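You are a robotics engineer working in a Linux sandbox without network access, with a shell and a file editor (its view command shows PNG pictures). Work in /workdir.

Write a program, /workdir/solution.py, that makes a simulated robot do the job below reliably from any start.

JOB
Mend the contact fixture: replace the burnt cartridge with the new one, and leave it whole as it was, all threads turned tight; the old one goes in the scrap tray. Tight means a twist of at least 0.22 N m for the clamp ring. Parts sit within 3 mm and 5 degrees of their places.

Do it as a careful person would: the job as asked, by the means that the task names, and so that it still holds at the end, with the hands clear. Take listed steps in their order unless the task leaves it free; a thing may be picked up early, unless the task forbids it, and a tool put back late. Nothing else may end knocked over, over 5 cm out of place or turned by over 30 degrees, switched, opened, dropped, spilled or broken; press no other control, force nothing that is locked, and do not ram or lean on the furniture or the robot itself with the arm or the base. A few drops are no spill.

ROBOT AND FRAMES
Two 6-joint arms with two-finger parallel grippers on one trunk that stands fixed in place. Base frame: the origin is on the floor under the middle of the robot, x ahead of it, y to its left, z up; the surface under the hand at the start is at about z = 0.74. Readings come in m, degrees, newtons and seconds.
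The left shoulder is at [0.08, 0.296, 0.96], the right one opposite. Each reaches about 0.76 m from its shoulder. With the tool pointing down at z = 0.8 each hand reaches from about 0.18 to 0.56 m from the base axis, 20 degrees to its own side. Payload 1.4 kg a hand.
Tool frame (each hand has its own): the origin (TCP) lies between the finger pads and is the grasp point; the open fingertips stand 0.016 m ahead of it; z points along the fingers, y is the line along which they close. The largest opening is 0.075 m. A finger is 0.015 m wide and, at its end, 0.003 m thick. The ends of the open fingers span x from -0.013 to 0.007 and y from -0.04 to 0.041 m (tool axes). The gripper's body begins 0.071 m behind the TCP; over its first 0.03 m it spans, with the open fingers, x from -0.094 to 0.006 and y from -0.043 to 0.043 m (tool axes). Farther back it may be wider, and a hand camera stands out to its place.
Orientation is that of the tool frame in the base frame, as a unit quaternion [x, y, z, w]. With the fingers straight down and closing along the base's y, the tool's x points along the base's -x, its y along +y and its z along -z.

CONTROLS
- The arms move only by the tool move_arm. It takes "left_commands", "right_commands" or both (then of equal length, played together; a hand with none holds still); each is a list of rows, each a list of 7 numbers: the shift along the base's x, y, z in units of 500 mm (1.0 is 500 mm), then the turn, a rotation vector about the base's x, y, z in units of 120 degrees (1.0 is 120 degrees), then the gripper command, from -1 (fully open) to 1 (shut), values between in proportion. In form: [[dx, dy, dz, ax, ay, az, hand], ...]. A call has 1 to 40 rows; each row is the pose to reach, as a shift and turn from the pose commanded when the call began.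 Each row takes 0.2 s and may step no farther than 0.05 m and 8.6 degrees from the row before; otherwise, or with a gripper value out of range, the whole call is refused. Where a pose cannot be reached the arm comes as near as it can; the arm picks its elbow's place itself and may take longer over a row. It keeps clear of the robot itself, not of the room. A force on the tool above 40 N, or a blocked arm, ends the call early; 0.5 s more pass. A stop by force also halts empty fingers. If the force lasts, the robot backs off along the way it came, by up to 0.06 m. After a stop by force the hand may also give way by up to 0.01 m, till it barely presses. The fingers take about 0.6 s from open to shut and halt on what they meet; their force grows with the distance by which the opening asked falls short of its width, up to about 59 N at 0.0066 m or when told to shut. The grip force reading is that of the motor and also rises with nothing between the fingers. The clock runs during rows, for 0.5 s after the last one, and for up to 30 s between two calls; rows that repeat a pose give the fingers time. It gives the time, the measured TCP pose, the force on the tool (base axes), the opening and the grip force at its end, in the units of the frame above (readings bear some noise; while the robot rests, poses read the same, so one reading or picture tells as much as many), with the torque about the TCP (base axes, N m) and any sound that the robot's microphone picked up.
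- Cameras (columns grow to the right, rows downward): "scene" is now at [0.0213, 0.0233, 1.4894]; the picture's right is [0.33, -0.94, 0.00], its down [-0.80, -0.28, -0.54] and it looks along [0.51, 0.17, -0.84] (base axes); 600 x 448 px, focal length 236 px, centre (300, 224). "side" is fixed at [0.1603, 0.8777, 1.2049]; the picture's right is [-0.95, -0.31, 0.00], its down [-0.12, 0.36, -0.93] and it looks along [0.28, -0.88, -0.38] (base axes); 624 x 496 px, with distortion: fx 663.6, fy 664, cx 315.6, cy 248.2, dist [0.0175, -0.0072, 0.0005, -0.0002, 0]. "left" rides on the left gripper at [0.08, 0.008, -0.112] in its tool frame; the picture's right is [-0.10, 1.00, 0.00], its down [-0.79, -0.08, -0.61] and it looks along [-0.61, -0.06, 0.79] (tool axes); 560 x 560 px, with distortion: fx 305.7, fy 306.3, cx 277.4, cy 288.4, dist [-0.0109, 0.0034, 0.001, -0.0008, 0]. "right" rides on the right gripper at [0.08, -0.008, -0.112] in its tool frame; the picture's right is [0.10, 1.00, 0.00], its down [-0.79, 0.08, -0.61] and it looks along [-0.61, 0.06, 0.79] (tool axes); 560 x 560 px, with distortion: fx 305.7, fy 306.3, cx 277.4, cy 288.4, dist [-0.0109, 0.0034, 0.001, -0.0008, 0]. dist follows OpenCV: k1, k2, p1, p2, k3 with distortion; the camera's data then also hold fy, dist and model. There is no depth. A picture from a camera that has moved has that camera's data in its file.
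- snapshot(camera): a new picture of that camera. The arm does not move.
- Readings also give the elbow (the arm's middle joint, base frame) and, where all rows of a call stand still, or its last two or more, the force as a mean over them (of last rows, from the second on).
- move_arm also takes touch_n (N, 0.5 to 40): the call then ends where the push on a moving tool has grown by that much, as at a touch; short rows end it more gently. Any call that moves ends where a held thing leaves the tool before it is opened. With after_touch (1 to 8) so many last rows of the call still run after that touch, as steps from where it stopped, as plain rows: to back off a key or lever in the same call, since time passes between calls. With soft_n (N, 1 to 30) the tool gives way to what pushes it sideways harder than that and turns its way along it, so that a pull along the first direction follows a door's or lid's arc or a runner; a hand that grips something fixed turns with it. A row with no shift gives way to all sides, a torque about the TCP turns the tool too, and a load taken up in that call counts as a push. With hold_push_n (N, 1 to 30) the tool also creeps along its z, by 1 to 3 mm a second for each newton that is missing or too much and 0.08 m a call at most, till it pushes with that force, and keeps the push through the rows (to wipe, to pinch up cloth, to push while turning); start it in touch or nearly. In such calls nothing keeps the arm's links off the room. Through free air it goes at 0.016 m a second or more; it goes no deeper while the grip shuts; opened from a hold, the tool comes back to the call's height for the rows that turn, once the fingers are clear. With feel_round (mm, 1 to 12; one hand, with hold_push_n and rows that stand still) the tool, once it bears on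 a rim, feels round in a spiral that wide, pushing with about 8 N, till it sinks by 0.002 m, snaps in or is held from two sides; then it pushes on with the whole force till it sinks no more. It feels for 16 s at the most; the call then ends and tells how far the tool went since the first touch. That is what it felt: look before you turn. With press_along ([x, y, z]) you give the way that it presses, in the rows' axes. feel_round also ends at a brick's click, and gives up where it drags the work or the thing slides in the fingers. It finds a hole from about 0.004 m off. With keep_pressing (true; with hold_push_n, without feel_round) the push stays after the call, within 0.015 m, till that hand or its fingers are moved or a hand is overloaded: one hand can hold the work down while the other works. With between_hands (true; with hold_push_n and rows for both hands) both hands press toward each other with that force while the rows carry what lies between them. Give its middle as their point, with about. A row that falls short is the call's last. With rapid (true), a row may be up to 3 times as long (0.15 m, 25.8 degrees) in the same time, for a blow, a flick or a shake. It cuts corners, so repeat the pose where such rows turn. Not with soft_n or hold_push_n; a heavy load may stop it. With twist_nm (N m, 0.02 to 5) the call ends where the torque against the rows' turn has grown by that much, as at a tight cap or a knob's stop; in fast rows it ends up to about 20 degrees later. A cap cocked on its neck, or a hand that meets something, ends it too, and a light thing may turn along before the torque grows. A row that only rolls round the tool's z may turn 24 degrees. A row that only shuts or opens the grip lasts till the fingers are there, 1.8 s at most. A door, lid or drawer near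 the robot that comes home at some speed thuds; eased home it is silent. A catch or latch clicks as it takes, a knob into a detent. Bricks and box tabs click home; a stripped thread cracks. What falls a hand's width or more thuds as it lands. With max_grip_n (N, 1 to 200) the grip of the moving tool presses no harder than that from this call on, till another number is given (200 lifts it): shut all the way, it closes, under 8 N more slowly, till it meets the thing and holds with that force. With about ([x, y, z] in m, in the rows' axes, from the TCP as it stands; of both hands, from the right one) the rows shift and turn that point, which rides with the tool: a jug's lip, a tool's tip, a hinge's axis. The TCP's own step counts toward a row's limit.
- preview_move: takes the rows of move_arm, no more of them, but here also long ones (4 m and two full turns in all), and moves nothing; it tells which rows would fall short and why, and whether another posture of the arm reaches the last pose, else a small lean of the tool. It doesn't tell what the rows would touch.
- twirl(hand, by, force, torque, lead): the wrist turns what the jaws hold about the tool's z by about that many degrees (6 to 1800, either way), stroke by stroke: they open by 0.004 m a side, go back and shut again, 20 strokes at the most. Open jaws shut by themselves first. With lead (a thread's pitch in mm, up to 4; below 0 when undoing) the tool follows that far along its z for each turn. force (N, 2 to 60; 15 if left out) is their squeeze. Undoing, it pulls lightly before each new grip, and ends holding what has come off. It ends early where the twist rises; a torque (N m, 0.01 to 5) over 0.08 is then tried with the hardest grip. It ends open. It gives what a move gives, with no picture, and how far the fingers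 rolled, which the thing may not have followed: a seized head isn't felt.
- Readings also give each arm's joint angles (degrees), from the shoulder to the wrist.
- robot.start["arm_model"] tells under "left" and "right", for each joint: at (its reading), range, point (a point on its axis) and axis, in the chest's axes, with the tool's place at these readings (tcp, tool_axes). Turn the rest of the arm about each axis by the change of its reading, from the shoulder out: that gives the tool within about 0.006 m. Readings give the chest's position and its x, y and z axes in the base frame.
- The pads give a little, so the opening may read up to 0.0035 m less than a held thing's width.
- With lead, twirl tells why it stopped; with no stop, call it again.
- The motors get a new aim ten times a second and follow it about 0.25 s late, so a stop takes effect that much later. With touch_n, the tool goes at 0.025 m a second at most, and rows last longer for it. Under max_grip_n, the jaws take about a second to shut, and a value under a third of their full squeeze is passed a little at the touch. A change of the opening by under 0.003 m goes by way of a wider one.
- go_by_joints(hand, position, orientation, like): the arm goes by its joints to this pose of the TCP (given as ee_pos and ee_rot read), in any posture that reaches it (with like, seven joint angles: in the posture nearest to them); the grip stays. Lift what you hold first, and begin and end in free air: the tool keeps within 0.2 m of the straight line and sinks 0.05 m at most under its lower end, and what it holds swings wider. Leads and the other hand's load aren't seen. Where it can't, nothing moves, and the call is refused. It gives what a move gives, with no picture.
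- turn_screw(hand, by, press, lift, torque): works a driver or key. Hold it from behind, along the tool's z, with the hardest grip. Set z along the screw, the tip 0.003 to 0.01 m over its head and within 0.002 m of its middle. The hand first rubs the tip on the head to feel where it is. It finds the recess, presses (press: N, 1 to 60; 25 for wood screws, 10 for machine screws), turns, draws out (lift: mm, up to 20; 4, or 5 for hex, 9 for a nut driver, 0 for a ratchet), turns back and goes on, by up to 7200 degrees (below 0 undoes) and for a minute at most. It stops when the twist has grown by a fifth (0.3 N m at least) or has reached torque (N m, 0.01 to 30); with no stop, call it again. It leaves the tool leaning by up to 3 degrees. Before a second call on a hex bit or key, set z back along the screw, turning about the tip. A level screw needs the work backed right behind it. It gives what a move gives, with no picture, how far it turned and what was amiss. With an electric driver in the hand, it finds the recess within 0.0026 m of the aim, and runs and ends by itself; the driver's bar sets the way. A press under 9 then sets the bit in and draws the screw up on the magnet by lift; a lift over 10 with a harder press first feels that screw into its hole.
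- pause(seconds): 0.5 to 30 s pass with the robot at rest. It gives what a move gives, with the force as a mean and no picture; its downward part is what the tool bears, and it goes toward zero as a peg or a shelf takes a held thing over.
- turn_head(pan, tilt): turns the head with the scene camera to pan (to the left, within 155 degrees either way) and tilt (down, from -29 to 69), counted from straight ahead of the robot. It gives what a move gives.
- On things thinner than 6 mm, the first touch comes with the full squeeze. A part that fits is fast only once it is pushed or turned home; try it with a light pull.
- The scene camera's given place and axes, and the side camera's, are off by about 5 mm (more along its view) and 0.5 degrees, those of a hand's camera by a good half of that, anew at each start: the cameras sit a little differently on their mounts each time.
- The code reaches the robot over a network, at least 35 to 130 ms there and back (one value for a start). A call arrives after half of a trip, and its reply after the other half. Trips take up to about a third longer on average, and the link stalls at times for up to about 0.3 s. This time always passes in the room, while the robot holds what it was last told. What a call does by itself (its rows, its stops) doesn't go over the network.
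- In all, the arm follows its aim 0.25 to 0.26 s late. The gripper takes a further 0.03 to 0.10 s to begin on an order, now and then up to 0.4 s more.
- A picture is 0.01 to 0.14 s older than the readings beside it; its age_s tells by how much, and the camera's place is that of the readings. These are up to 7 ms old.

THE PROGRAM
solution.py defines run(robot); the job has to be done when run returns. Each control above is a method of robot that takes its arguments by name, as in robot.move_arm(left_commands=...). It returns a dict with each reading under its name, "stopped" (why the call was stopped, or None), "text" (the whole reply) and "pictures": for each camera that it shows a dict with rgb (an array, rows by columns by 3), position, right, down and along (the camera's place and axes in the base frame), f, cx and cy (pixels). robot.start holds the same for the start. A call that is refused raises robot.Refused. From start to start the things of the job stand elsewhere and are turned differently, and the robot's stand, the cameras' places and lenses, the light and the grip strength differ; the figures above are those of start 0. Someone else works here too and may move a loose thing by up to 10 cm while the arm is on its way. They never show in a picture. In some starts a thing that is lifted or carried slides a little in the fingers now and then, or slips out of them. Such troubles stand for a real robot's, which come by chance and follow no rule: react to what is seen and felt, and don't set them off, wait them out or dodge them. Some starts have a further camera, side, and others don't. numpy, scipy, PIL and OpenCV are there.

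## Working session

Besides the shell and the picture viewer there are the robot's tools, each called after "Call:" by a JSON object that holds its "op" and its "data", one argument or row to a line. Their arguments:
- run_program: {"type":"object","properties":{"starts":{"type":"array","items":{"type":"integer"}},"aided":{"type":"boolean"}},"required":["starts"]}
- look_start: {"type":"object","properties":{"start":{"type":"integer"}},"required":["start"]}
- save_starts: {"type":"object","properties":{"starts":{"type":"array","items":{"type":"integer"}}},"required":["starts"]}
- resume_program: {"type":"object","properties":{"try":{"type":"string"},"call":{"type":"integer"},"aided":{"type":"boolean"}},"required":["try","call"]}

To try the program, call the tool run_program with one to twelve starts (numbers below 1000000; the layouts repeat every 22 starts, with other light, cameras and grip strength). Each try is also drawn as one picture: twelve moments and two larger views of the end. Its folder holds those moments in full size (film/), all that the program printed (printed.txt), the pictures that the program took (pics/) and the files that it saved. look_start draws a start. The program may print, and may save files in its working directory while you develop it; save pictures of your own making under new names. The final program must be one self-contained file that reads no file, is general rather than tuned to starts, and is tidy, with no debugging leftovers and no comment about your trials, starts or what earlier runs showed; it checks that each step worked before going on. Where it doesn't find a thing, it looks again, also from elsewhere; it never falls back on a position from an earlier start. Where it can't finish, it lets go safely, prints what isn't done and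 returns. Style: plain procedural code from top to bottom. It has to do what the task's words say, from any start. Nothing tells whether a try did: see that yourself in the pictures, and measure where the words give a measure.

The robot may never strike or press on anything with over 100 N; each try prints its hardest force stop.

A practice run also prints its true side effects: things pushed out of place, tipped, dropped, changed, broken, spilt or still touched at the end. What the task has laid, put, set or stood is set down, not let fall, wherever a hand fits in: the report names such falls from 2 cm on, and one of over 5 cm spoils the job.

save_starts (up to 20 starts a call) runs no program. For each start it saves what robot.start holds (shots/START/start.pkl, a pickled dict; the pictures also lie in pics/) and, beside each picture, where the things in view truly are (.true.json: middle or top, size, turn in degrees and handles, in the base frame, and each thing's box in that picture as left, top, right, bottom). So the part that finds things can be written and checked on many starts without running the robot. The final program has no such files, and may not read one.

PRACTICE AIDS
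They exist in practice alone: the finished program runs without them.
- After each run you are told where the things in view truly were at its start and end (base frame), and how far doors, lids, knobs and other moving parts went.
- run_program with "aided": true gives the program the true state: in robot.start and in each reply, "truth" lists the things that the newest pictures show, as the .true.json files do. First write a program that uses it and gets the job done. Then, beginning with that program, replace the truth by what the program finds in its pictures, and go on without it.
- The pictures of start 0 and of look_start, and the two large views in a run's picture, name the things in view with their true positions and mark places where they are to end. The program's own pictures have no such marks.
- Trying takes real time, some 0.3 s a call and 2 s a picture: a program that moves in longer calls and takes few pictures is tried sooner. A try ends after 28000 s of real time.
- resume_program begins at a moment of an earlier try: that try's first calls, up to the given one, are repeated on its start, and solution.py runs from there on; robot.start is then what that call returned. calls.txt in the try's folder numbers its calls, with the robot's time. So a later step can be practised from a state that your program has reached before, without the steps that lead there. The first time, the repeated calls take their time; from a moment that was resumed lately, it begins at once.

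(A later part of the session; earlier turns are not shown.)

Call:
{"op": "run_program", "data": {
  "starts": [400,401,402,403,404,405,406,407,408,409,410,411],
  "aided": true
}}

```text
start 400: the program ran to its end; ended at 986 s after 609 calls; force stops 0; side effects: none; picture: runs/023_start400/film.png
truly, at the start (base frame, m): new cartridge middle [0.321, 0.039, 0.76], turned -157.0 degrees; guide barrel middle [0.48, 0.1, 0.814], turned -90.0 degrees; clamp ring middle [0.48, 0.1, 0.79], turned -90.0 degrees; scrap tray top [0.49, 0.3, 0.744], turned -90.0 degrees; scrap tray middle [0.49, 0.3, 0.754], turned -90.0 degrees; spares holder middle [0.49, -0.08, 0.749], turned -90.0 degrees
truly, at the end (base frame, m): new cartridge middle [0.48, 0.1, 0.794], turned -133.0 degrees; guide barrel middle [0.318, 0.037, 0.764], turned -23.0 degrees; clamp ring middle [0.377, 0.139, 0.749], turned -148.0 degrees; burnt cartridge middle [0.5, 0.3, 0.764], turned -65.0 degrees; scrap tray top [0.49, 0.3, 0.744], turned -90.0 degrees; scrap tray middle [0.49, 0.3, 0.754], turned -90.0 degrees; spares holder middle [0.49, -0.08, 0.749], turned -90.0 degrees
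Mishap: the guide barrel slipped out of the fingers.
Mishap: the fingers missed the guide barrel.
Mishap: the fingers missed the guide barrel.
Mishap: the fingers missed the guide barrel.
Mishap: the fingers missed the guide barrel.
Mishap: the fingers missed the guide barrel.
Mishap: the fingers missed the guide barrel.
Mishap: the fingers missed the guide barrel.
Mishap: the fingers missed the guide barrel.
Mishap: the fingers missed the guide barrel.
Giving up: too much went wrong.
Not done: put the guide barrel back; screw the clamp ring tight.

start 401: the program ran to its end; ended at 906 s after 536 calls; force stops 0; side effects: none; picture: runs/023_start401/film.png
truly, at the start (base frame, m): new cartridge middle [0.488, -0.011, 0.76], turned -139.0 degrees; guide barrel middle [0.48, -0.1, 0.814], turned -90.0 degrees; clamp ring middle [0.48, -0.1, 0.79], turned -90.0 degrees; scrap tray top [0.49, 0.1, 0.744], turned -90.0 degrees; scrap tray middle [0.49, 0.1, 0.754], turned -90.0 degrees; spares holder middle [0.49, -0.28, 0.749], turned -90.0 degrees
truly, at the end (base frame, m): new cartridge middle [0.48, -0.1, 0.794], turned -147.0 degrees; guide barrel middle [0.48, -0.1, 0.814], turned -90.0 degrees; clamp ring middle [0.48, -0.1, 0.79], turned 169.0 degrees; burnt cartridge middle [0.507, 0.09, 0.764], turned -71.0 degrees; scrap tray top [0.49, 0.1, 0.744], turned -90.0 degrees; spares holder middle [0.49, -0.28, 0.749], turned -90.0 degrees; scrap tray middle [0.49, 0.1, 0.754], turned -90.0 degrees
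Mishap: the new cartridge is not where it was.
Mishap: the new cartridge is not where it was.
Mishap: the clamp ring slipped out of the fingers.
The fixture is mended.

start 402: the program ran to its end; ended at 846 s after 516 calls; force stops 0; side effects: none; picture: runs/023_start402/film.png
truly, at the start (base frame, m): new cartridge middle [0.486, -0.207, 0.76], turned 35.0 degrees; guide barrel middle [0.48, 0.05, 0.814], turned -90.0 degrees; clamp ring middle [0.48, 0.05, 0.79], turned -90.0 degrees; scrap tray top [0.49, 0.25, 0.744], turned -90.0 degrees; scrap tray middle [0.49, 0.25, 0.754], turned -90.0 degrees; spares holder middle [0.49, -0.13, 0.749], turned -90.0 degrees
truly, at the end (base frame, m): new cartridge middle [0.48, 0.05, 0.794], turned 63.0 degrees; guide barrel middle [0.48, 0.05, 0.814], turned -89.0 degrees; clamp ring middle [0.48, 0.05, 0.79], turned -56.0 degrees; burnt cartridge middle [0.498, 0.248, 0.764], turned -66.0 degrees; scrap tray top [0.49, 0.25, 0.744], turned -90.0 degrees; scrap tray middle [0.49, 0.25, 0.754], turned -90.0 degrees; spares holder middle [0.49, -0.13, 0.749], turned -90.0 degrees
Mishap: the guide barrel slipped out of the fingers.
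Mishap: the clamp ring is not where it was.
Mishap: the clamp ring is not where it was.
Mishap: the clamp ring is not where it was.
The fixture is mended.

start 403: the program ran to its end; ended at 856 s after 501 calls; force stops 0; side effects: none; picture: runs/023_start403/film.png
truly, at the start (base frame, m): new cartridge middle [0.513, -0.186, 0.76], turned 58.0 degrees; guide barrel middle [0.48, -0.1, 0.814], turned -90.0 degrees; clamp ring middle [0.48, -0.1, 0.79], turned -90.0 degrees; scrap tray top [0.49, 0.1, 0.744], turned -90.0 degrees; scrap tray middle [0.49, 0.1, 0.754], turned -90.0 degrees; spares holder middle [0.49, -0.28, 0.749], turned -90.0 degrees
truly, at the end (base frame, m): new cartridge middle [0.48, -0.1, 0.794], turned -16.0 degrees; guide barrel middle [0.48, -0.1, 0.814], turned -90.0 degrees; clamp ring middle [0.48, -0.1, 0.79], turned -49.0 degrees; burnt cartridge middle [0.505, 0.091, 0.764], turned -72.0 degrees; scrap tray top [0.49, 0.1, 0.744], turned -90.0 degrees; spares holder middle [0.49, -0.28, 0.749], turned -90.0 degrees; scrap tray middle [0.49, 0.1, 0.754], turned -90.0 degrees
Mishap: the new cartridge is not where it was.
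Mishap: the new cartridge is not where it was.
Mishap: the new cartridge slipped out of the fingers.
The fixture is mended.

start 404: the program ran to its end; ended at 657 s after 386 calls; force stops 0; side effects: none; picture: runs/023_start404/film.png
truly, at the start (base frame, m): new cartridge middle [0.583, -0.069, 0.76], turned 110.0 degrees; guide barrel middle [0.48, 0.05, 0.814], turned -90.0 degrees; clamp ring middle [0.48, 0.05, 0.79], turned -90.0 degrees; scrap tray top [0.49, 0.25, 0.744], turned -90.0 degrees; spares holder middle [0.49, -0.13, 0.749], turned -90.0 degrees; scrap tray middle [0.49, 0.25, 0.754], turned -90.0 degrees
truly, at the end (base frame, m): new cartridge middle [0.48, 0.05, 0.794], turned 126.0 degrees; guide barrel middle [0.48, 0.05, 0.814], turned -73.0 degrees; clamp ring middle [0.48, 0.05, 0.79], turned -164.0 degrees; burnt cartridge middle [0.5, 0.248, 0.764], turned -67.0 degrees; scrap tray top [0.49, 0.25, 0.744], turned -90.0 degrees; scrap tray middle [0.49, 0.25, 0.754], turned -90.0 degrees; spares holder middle [0.49, -0.13, 0.749], turned -90.0 degrees
Mishap: the clamp ring slipped out of the fingers.
Mishap: the guide barrel has been moved.
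The fixture is mended.

start 405: the program ran to its end; ended at 1083 s after 652 calls; force stops 1, the hardest at 40 N; side effects: none; picture: runs/023_start405/film.png
truly, at the start (base frame, m): new cartridge middle [0.401, -0.005, 0.76], turned -138.0 degrees; guide barrel middle [0.48, 0.1, 0.814], turned -90.0 degrees; clamp ring middle [0.48, 0.1, 0.79], turned -90.0 degrees; scrap tray top [0.49, 0.3, 0.744], turned -90.0 degrees; spares holder middle [0.49, -0.08, 0.749], turned -90.0 degrees; scrap tray middle [0.49, 0.3, 0.754], turned -90.0 degrees
truly, at the end (base frame, m): new cartridge middle [0.48, 0.1, 0.794], turned -121.0 degrees; guide barrel middle [0.48, 0.1, 0.814], turned -90.0 degrees; clamp ring middle [0.48, 0.1, 0.79], turned -49.0 degrees; burnt cartridge middle [0.52, 0.301, 0.764], turned -66.0 degrees; scrap tray top [0.51, 0.302, 0.744], turned -90.0 degrees; scrap tray middle [0.51, 0.302, 0.754], turned -90.0 degrees; spares holder middle [0.49, -0.08, 0.749], turned -90.0 degrees
Mishap: the burnt cartridge slipped out of the fingers.
Mishap: the left arm was stopped in row 3 (left hand): the force on the tool passed its limit at 40 N (the readings are from after the stop); the commanded pose is now the measured one.
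Mishap: the fingers missed the burnt cartridge.
Mishap: the fingers missed the burnt cartridge.
Mishap: the fingers missed the burnt cartridge.
Mishap: the fingers missed the burnt cartridge.
The fixture is mended.

start 406: the program ran to its end; ended at 1525 s after 991 calls; force stops 0; side effects: none; picture: runs/023_start406/film.png
truly, at the start (base frame, m): new cartridge middle [0.555, -0.269, 0.76], turned -21.0 degrees; guide barrel middle [0.48, -0.1, 0.814], turned -90.0 degrees; clamp ring middle [0.48, -0.1, 0.79], turned -90.0 degrees; scrap tray top [0.49, 0.1, 0.744], turned -90.0 degrees; spares holder middle [0.49, -0.28, 0.749], turned -90.0 degrees; scrap tray middle [0.49, 0.1, 0.754], turned -90.0 degrees
truly, at the end (base frame, m): new cartridge middle [0.48, -0.1, 0.794], turned -1.0 degrees; guide barrel middle [0.48, -0.1, 0.814], turned 119.0 degrees; clamp ring middle [0.48, -0.1, 0.79], turned -169.0 degrees; burnt cartridge middle [0.505, 0.09, 0.764], turned -71.0 degrees; scrap tray top [0.49, 0.1, 0.744], turned -90.0 degrees; spares holder middle [0.49, -0.28, 0.749], turned -90.0 degrees; scrap tray middle [0.49, 0.1, 0.754], turned -90.0 degrees
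Mishap: the burnt cartridge slipped out of the fingers.
Mishap: the guide barrel slipped out of the fingers.
Mishap: the guide barrel slipped out of the fingers.
Mishap: the fingers missed the guide barrel.
Mishap: the fingers missed the guide barrel.
Mishap: the guide barrel does not stay standing.
Mishap: the guide barrel slipped out of the fingers.
Mishap: the guide barrel slipped out of the fingers.
The fixture is mended.

start 407: the program ran to its end; ended at 687 s after 393 calls; force stops 0; side effects: none; picture: runs/023_start407/film.png
truly, at the start (base frame, m): new cartridge middle [0.564, -0.057, 0.76], turned -134.0 degrees; guide barrel middle [0.48, -0.05, 0.814], turned -90.0 degrees; clamp ring middle [0.48, -0.05, 0.79], turned -90.0 degrees; scrap tray top [0.49, 0.15, 0.744], turned -90.0 degrees; spares holder middle [0.49, -0.23, 0.749], turned -90.0 degrees; scrap tray middle [0.49, 0.15, 0.754], turned -90.0 degrees
truly, at the end (base frame, m): new cartridge middle [0.48, -0.05, 0.794], turned -132.0 degrees; guide barrel middle [0.48, -0.049, 0.814], turned -90.0 degrees; clamp ring middle [0.48, -0.05, 0.79], turned -52.0 degrees; burnt cartridge middle [0.501, 0.147, 0.764], turned -69.0 degrees; scrap tray top [0.49, 0.15, 0.744], turned -90.0 degrees; spares holder middle [0.49, -0.23, 0.749], turned -90.0 degrees; scrap tray middle [0.49, 0.15, 0.754], turned -90.0 degrees
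Mishap: the clamp ring slipped out of the fingers.
The fixture is mended.

start 408: the program ran to its end; ended at 912 s after 605 calls; force stops 0; side effects: none; picture: runs/023_start408/film.png
truly, at the start (base frame, m): new cartridge middle [0.422, -0.235, 0.76], turned -35.0 degrees; guide barrel middle [0.48, 0.05, 0.814], turned -90.0 degrees; clamp ring middle [0.48, 0.05, 0.79], turned -90.0 degrees; scrap tray top [0.49, 0.25, 0.744], turned -90.0 degrees; scrap tray middle [0.49, 0.25, 0.754], turned -90.0 degrees; spares holder middle [0.49, -0.13, 0.749], turned -90.0 degrees
truly, at the end (base frame, m): new cartridge middle [0.422, -0.235, 0.76], turned -35.0 degrees; guide barrel middle [0.266, 0.085, 0.754], turned -111.0 degrees; clamp ring middle [0.38, 0.086, 0.749], turned -32.0 degrees; burnt cartridge middle [0.48, 0.05, 0.794], turned -90.0 degrees; scrap tray top [0.49, 0.25, 0.744], turned -90.0 degrees; scrap tray middle [0.49, 0.25, 0.754], turned -90.0 degrees; spares holder middle [0.49, -0.13, 0.749], turned -90.0 degrees
Mishap: the guide barrel slipped out of the fingers.
Mishap: the fingers missed the guide barrel.
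Mishap: the fingers missed the guide barrel.
Mishap: the fingers missed the guide barrel.
Mishap: the fingers missed the guide barrel.
Mishap: the fingers missed the guide barrel.
Mishap: the fingers missed the guide barrel.
Mishap: the fingers missed the guide barrel.
Mishap: the fingers missed the guide barrel.
Mishap: the fingers missed the guide barrel.
Giving up: too much went wrong.
Not done: put the burnt cartridge in the scrap tray; put the new cartridge in; put the guide barrel back; screw the clamp ring tight.

start 409: the program ran to its end; ended at 672 s after 407 calls; force stops 0; side effects: none; picture: runs/023_start409/film.png
truly, at the start (base frame, m): new cartridge middle [0.413, -0.131, 0.76], turned 7.0 degrees; guide barrel middle [0.48, -0.1, 0.814], turned -90.0 degrees; clamp ring middle [0.48, -0.1, 0.79], turned -90.0 degrees; scrap tray top [0.49, 0.1, 0.744], turned -90.0 degrees; spares holder middle [0.49, -0.28, 0.749], turned -90.0 degrees; scrap tray middle [0.49, 0.1, 0.754], turned -90.0 degrees; leaflet middle [0.725, -0.166, 0.873], turned -91.0 degrees
truly, at the end (base frame, m): new cartridge middle [0.48, -0.1, 0.794], turned 6.0 degrees; guide barrel middle [0.48, -0.1, 0.814], turned -89.0 degrees; clamp ring middle [0.48, -0.1, 0.79], turned -51.0 degrees; burnt cartridge middle [0.507, 0.09, 0.764], turned -72.0 degrees; scrap tray top [0.49, 0.1, 0.744], turned -90.0 degrees; spares holder middle [0.49, -0.28, 0.749], turned -90.0 degrees; scrap tray middle [0.49, 0.1, 0.754], turned -90.0 degrees
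Mishap: the new cartridge slipped out of the fingers.
Mishap: the guide barrel has been moved.
The fixture is mended.

start 410: the program ran to its end; ended at 692 s after 424 calls; force stops 0; side effects: none; picture: runs/023_start410/film.png
truly, at the start (base frame, m): new cartridge middle [0.43, -0.297, 0.76], turned 57.0 degrees; guide barrel middle [0.48, -0.05, 0.814], turned -90.0 degrees; clamp ring middle [0.48, -0.05, 0.79], turned -90.0 degrees; scrap tray top [0.49, 0.15, 0.744], turned -90.0 degrees; spares holder middle [0.49, -0.23, 0.749], turned -90.0 degrees; scrap tray middle [0.49, 0.15, 0.754], turned -90.0 degrees
truly, at the end (base frame, m): new cartridge middle [0.48, -0.05, 0.794], turned 89.0 degrees; guide barrel middle [0.48, -0.05, 0.814], turned -90.0 degrees; clamp ring middle [0.48, -0.05, 0.79], turned -151.0 degrees; burnt cartridge middle [0.5, 0.147, 0.764], turned -69.0 degrees; scrap tray top [0.49, 0.15, 0.744], turned -90.0 degrees; spares holder middle [0.49, -0.23, 0.749], turned -90.0 degrees; scrap tray middle [0.49, 0.15, 0.754], turned -90.0 degrees
Mishap: the clamp ring slipped out of the fingers.
Mishap: the clamp ring is not where it was.
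The fixture is mended.

start 411: the program ran to its end; ended at 815 s after 473 calls; force stops 0; side effects: none; picture: runs/023_start411/film.png
truly, at the start (base frame, m): new cartridge middle [0.421, -0.118, 0.76], turned -136.0 degrees; guide barrel middle [0.48, 0.0, 0.814], turned -90.0 degrees; clamp ring middle [0.48, 0.0, 0.79], turned -90.0 degrees; scrap tray top [0.49, 0.2, 0.744], turned -90.0 degrees; spares holder middle [0.49, -0.18, 0.749], turned -90.0 degrees; scrap tray middle [0.49, 0.2, 0.754], turned -90.0 degrees
truly, at the end (base frame, m): new cartridge middle [0.48, 0.0, 0.794], turned -128.0 degrees; guide barrel middle [0.48, 0.0, 0.814], turned -95.0 degrees; clamp ring middle [0.48, 0.0, 0.79], turned -49.0 degrees; burnt cartridge middle [0.51, 0.203, 0.764], turned -18.0 degrees; scrap tray top [0.5, 0.198, 0.744], turned -90.0 degrees; spares holder middle [0.49, -0.18, 0.749], turned -90.0 degrees; scrap tray middle [0.5, 0.198, 0.754], turned -90.0 degrees
Mishap: the burnt cartridge slipped out of the fingers.
Mishap: the fingers missed the burnt cartridge.
The fixture is mended.
```

```bash
cd /workdir; cat > dev/rec.sh <<'E'
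#!/bin/bash
for r in "$@"; do echo "=== $r"; grep -E 'MISHAP|TROUBLE|STOP|DROP|FAR|CLOSE|RIGHTING|again|gripped|PICK|CKPT' /workdir/runs/$r/out.txt | grep -v 'torque grew' | grep -v 'gripped clamp ring w 4[45]' | sed -e 's/ F \[.*//' -e 's/ chg .*//' -e 's/np.float64//g' -e 's/  */ /g' | awk '/DROP|MISHAP/{f=1} f' | cut -c1-${W:-230} | head -${H:-30}; done
E
chmod +x dev/rec.sh; dev/rec.sh 023_start400 023_start408
```

```text
=== 023_start400
[323s c204] DROP ('guide barrel', 2) [-83.1 -93.1 13.4] 24
[329s c205] MISHAP the guide barrel slipped out of the fingers
[360s c233] FAR guide barrel [((0.45), 'mid [-150. -87. 24.] tilt 180 top->-61 err [0. 0. 0.] true tilt 180'), ((0.39), 'mid [-149. -86. 24.] tilt 180 top->-118 err [1. 1. 0.] true tilt 180'), ((0.39), 'mid [-150. -87. 24.] tilt 1
[379s c238] CLOSE guide barrel 0.53 mid [-137. -97. 27.] tilt 138 top->-40 err [ 13. -10. 2.] true tilt 180
[379s c238] CKPT 238 238
[379s c238] RIGHTING guide barrel right swing -84 lean -14 z 30 0.033 96 -80.0
[390s c242] again 0.75 [-2.6 2.5 0. -0. 0. -2.3] mid [-140. -95. 27.] tilt 138 top->-42 err [10. -8. 2.] true tilt 180
[401s c250] gripped guide barrel w 0.0 g 37.7
[401s c250] MISHAP the fingers missed the guide barrel
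[431s c274] FAR guide barrel [((0.45), 'mid [-150. -84. 24.] tilt 180 top->-90 err [1. 1. 0.] true tilt 180'), ((0.39), 'mid [-150. -84. 24.] tilt 180 top->-90 err [1. 1. 0.] true tilt 180'), ((0.38), 'mid [-151. -84. 24.] tilt 18
[449s c279] CLOSE guide barrel 0.49 mid [-138. -96. 26.] tilt 139 top->-42 err [ 13. -11. 2.] true tilt 180
[449s c279] CKPT 279 279
[449s c279] RIGHTING guide barrel right swing -87 lean -14 z 29 0.033 96 -80.0
[460s c283] again 0.76 [-3.1 2.9 0. -0. 0. -4.6] mid [-142. -94. 26.] tilt 139 top->-47 err [ 9. -9. 2.] true tilt 180
[469s c290] gripped guide barrel w 0.0 g 0.1
[469s c290] MISHAP the fingers missed the guide barrel
[499s c314] FAR guide barrel [((0.46), 'mid [-155. -84. 24.] tilt 180 top->-89 err [-4. 1. 0.] true tilt 180'), ((0.4), 'mid [-154. -83. 24.] tilt 180 top->-83 err [-3. 2. 0.] true tilt 180'), ((0.39), 'mid [-155. -83. 24.] tilt 1
[517s c319] CLOSE guide barrel 0.53 mid [-144. -95. 28.] tilt 139 top->-47 err [ 7. -10. 4.] true tilt 180
[517s c319] CKPT 319 319
[517s c319] RIGHTING guide barrel right swing -93 lean -14 z 31 0.033 96 -80.0
[527s c323] again 0.77 [-1.5 1.6 0. 0. -0. 2.3] mid [-146. -93. 28.] tilt 139 top->-45 err [ 5. -8. 4.] true tilt 180
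[538s c331] gripped guide barrel w 0.0 g 0.0
[538s c331] MISHAP the fingers missed the guide barrel
[572s c359] FAR guide barrel [((0.45), 'mid [-154. -83. 24.] tilt 180 top->-97 err [0. 1. 0.] true tilt 180'), ((0.4), 'mid [-154. -84. 24.] tilt 180 top->-89 err [-0. 0. 0.] true tilt 180'), ((0.39), 'mid [-154. -83. 24.] tilt 18
[590s c364] CLOSE guide barrel 0.58 mid [-142. -95. 27.] tilt 137 top->-43 err [ 12. -11. 3.] true tilt 180
[590s c364] CKPT 364 364
[590s c364] RIGHTING guide barrel right swing -89 lean -14 z 30 0.033 96 -80.0
[601s c368] again 0.75 [-2.6 1.3 0. -0. -0. 16. ] mid [-143. -90. 27.] tilt 137 top->-27 err [11. -6. 3.] true tilt 180
[612s c376] gripped guide barrel w 0.0 g 0.1
[612s c376] MISHAP the fingers missed the guide barrel
=== 023_start408
[233s c134] DROP ('guide barrel', 1) [-1.3 3. 75.5] 15
[237s c135] MISHAP the guide barrel slipped out of the fingers
[268s c163] FAR guide barrel [((0.72), 'mid [-214. 35. 14.] tilt 96 top->163 err [-0. -0. 0.] true tilt 96'), ((0.23), 'mid [ 20. 140. 14.] tilt 96 top->-176 err [234. 105. 0.] true tilt 96'), ((0.23), 'mid [ 5. 140. 14.] tilt 96 
[285s c168] CLOSE guide barrel 0.47 mid [-214. 35. 14.] tilt 96 top->167 err [-0. -0. 0.] true tilt 96
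[285s c168] CKPT 168 168
[285s c168] RIGHTING guide barrel left swing 33 lean 52 z 19 0.033 0 80.0
[291s c172] again 0.26 [-22.2 20.4 0. -0. 0. -9.2] mid [-236. 58. 14.] tilt 96 top->157 err [-22. 23. 0.] true tilt 96
[307s c187] gripped guide barrel w 0.0 g 39.0
[307s c187] MISHAP the fingers missed the guide barrel
[339s c215] FAR guide barrel [((0.61), 'mid [-215. 35. 14.] tilt 96 top->159 err [-1. -0. 0.] true tilt 96'), ((0.22), 'mid [-37. 235. 14.] tilt 96 top->-89 err [177. 200. 0.] true tilt 96'), ((0.22), 'mid [-37. 230. 14.] tilt 96 
[354s c220] CLOSE guide barrel 0.68 mid [-214. 36. 14.] tilt 96 top->153 err [-0. 1. 0.] true tilt 96
[354s c220] CKPT 220 220
[354s c220] RIGHTING guide barrel left swing 19 lean 52 z 19 0.033 0 80.0
[361s c224] again 0.73 [ 0.8 1.7 0. 0. -0. 4.6] mid [-214. 36. 14.] tilt 96 top->158 err [-0. 1. 0.] true tilt 96
[380s c238] gripped guide barrel w 0.0 g 35.5
[380s c238] MISHAP the fingers missed the guide barrel
[413s c266] FAR guide barrel [((0.61), 'mid [-215. 35. 14.] tilt 96 top->159 err [-1. -0. 0.] true tilt 96'), ((0.29), 'mid [-345. -46. 14.] tilt 96 top->180 err [-131. -81. 0.] true tilt 96'), ((0.22), 'mid [ -3. 140. 14.] tilt 9
[429s c271] CLOSE guide barrel 0.68 mid [-215. 35. 14.] tilt 96 top->153 err [-1. 0. 0.] true tilt 96
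[429s c271] CKPT 271 271
[429s c271] RIGHTING guide barrel left swing 20 lean 52 z 19 0.033 0 80.0
[435s c275] again 0.7 [ 2. -1. 0. 0. 0. 0.] mid [-213. 34. 14.] tilt 96 top->153 err [ 1. -1. 0.] true tilt 96
[454s c289] gripped guide barrel w 0.0 g 17.2
[454s c289] MISHAP the fingers missed the guide barrel
[487s c317] FAR guide barrel [((0.61), 'mid [-215. 35. 14.] tilt 96 top->159 err [-1. 0. 0.] true tilt 96'), ((0.27), 'mid [-326. -38. 26.] tilt 163 top->142 err [-112. -73. 12.] true tilt 96'), ((0.22), 'mid [-36. 231. 14.] tilt 
[502s c322] CLOSE guide barrel 0.69 mid [-214. 35. 14.] tilt 96 top->154 err [-0. 0. 0.] true tilt 96
[502s c322] CKPT 322 322
[502s c322] RIGHTING guide barrel left swing 21 lean 52 z 19 0.033 0 80.0
[508s c326] again 0.69 [ 0.6 -1.9 0. 0. 0. -2.3] mid [-213. 34. 14.] tilt 96 top->152 err [ 1. -1. 0.] true tilt 96
[528s c340] gripped guide barrel w 0.0 g 17.6
[528s c340] MISHAP the fingers missed the guide barrel
```

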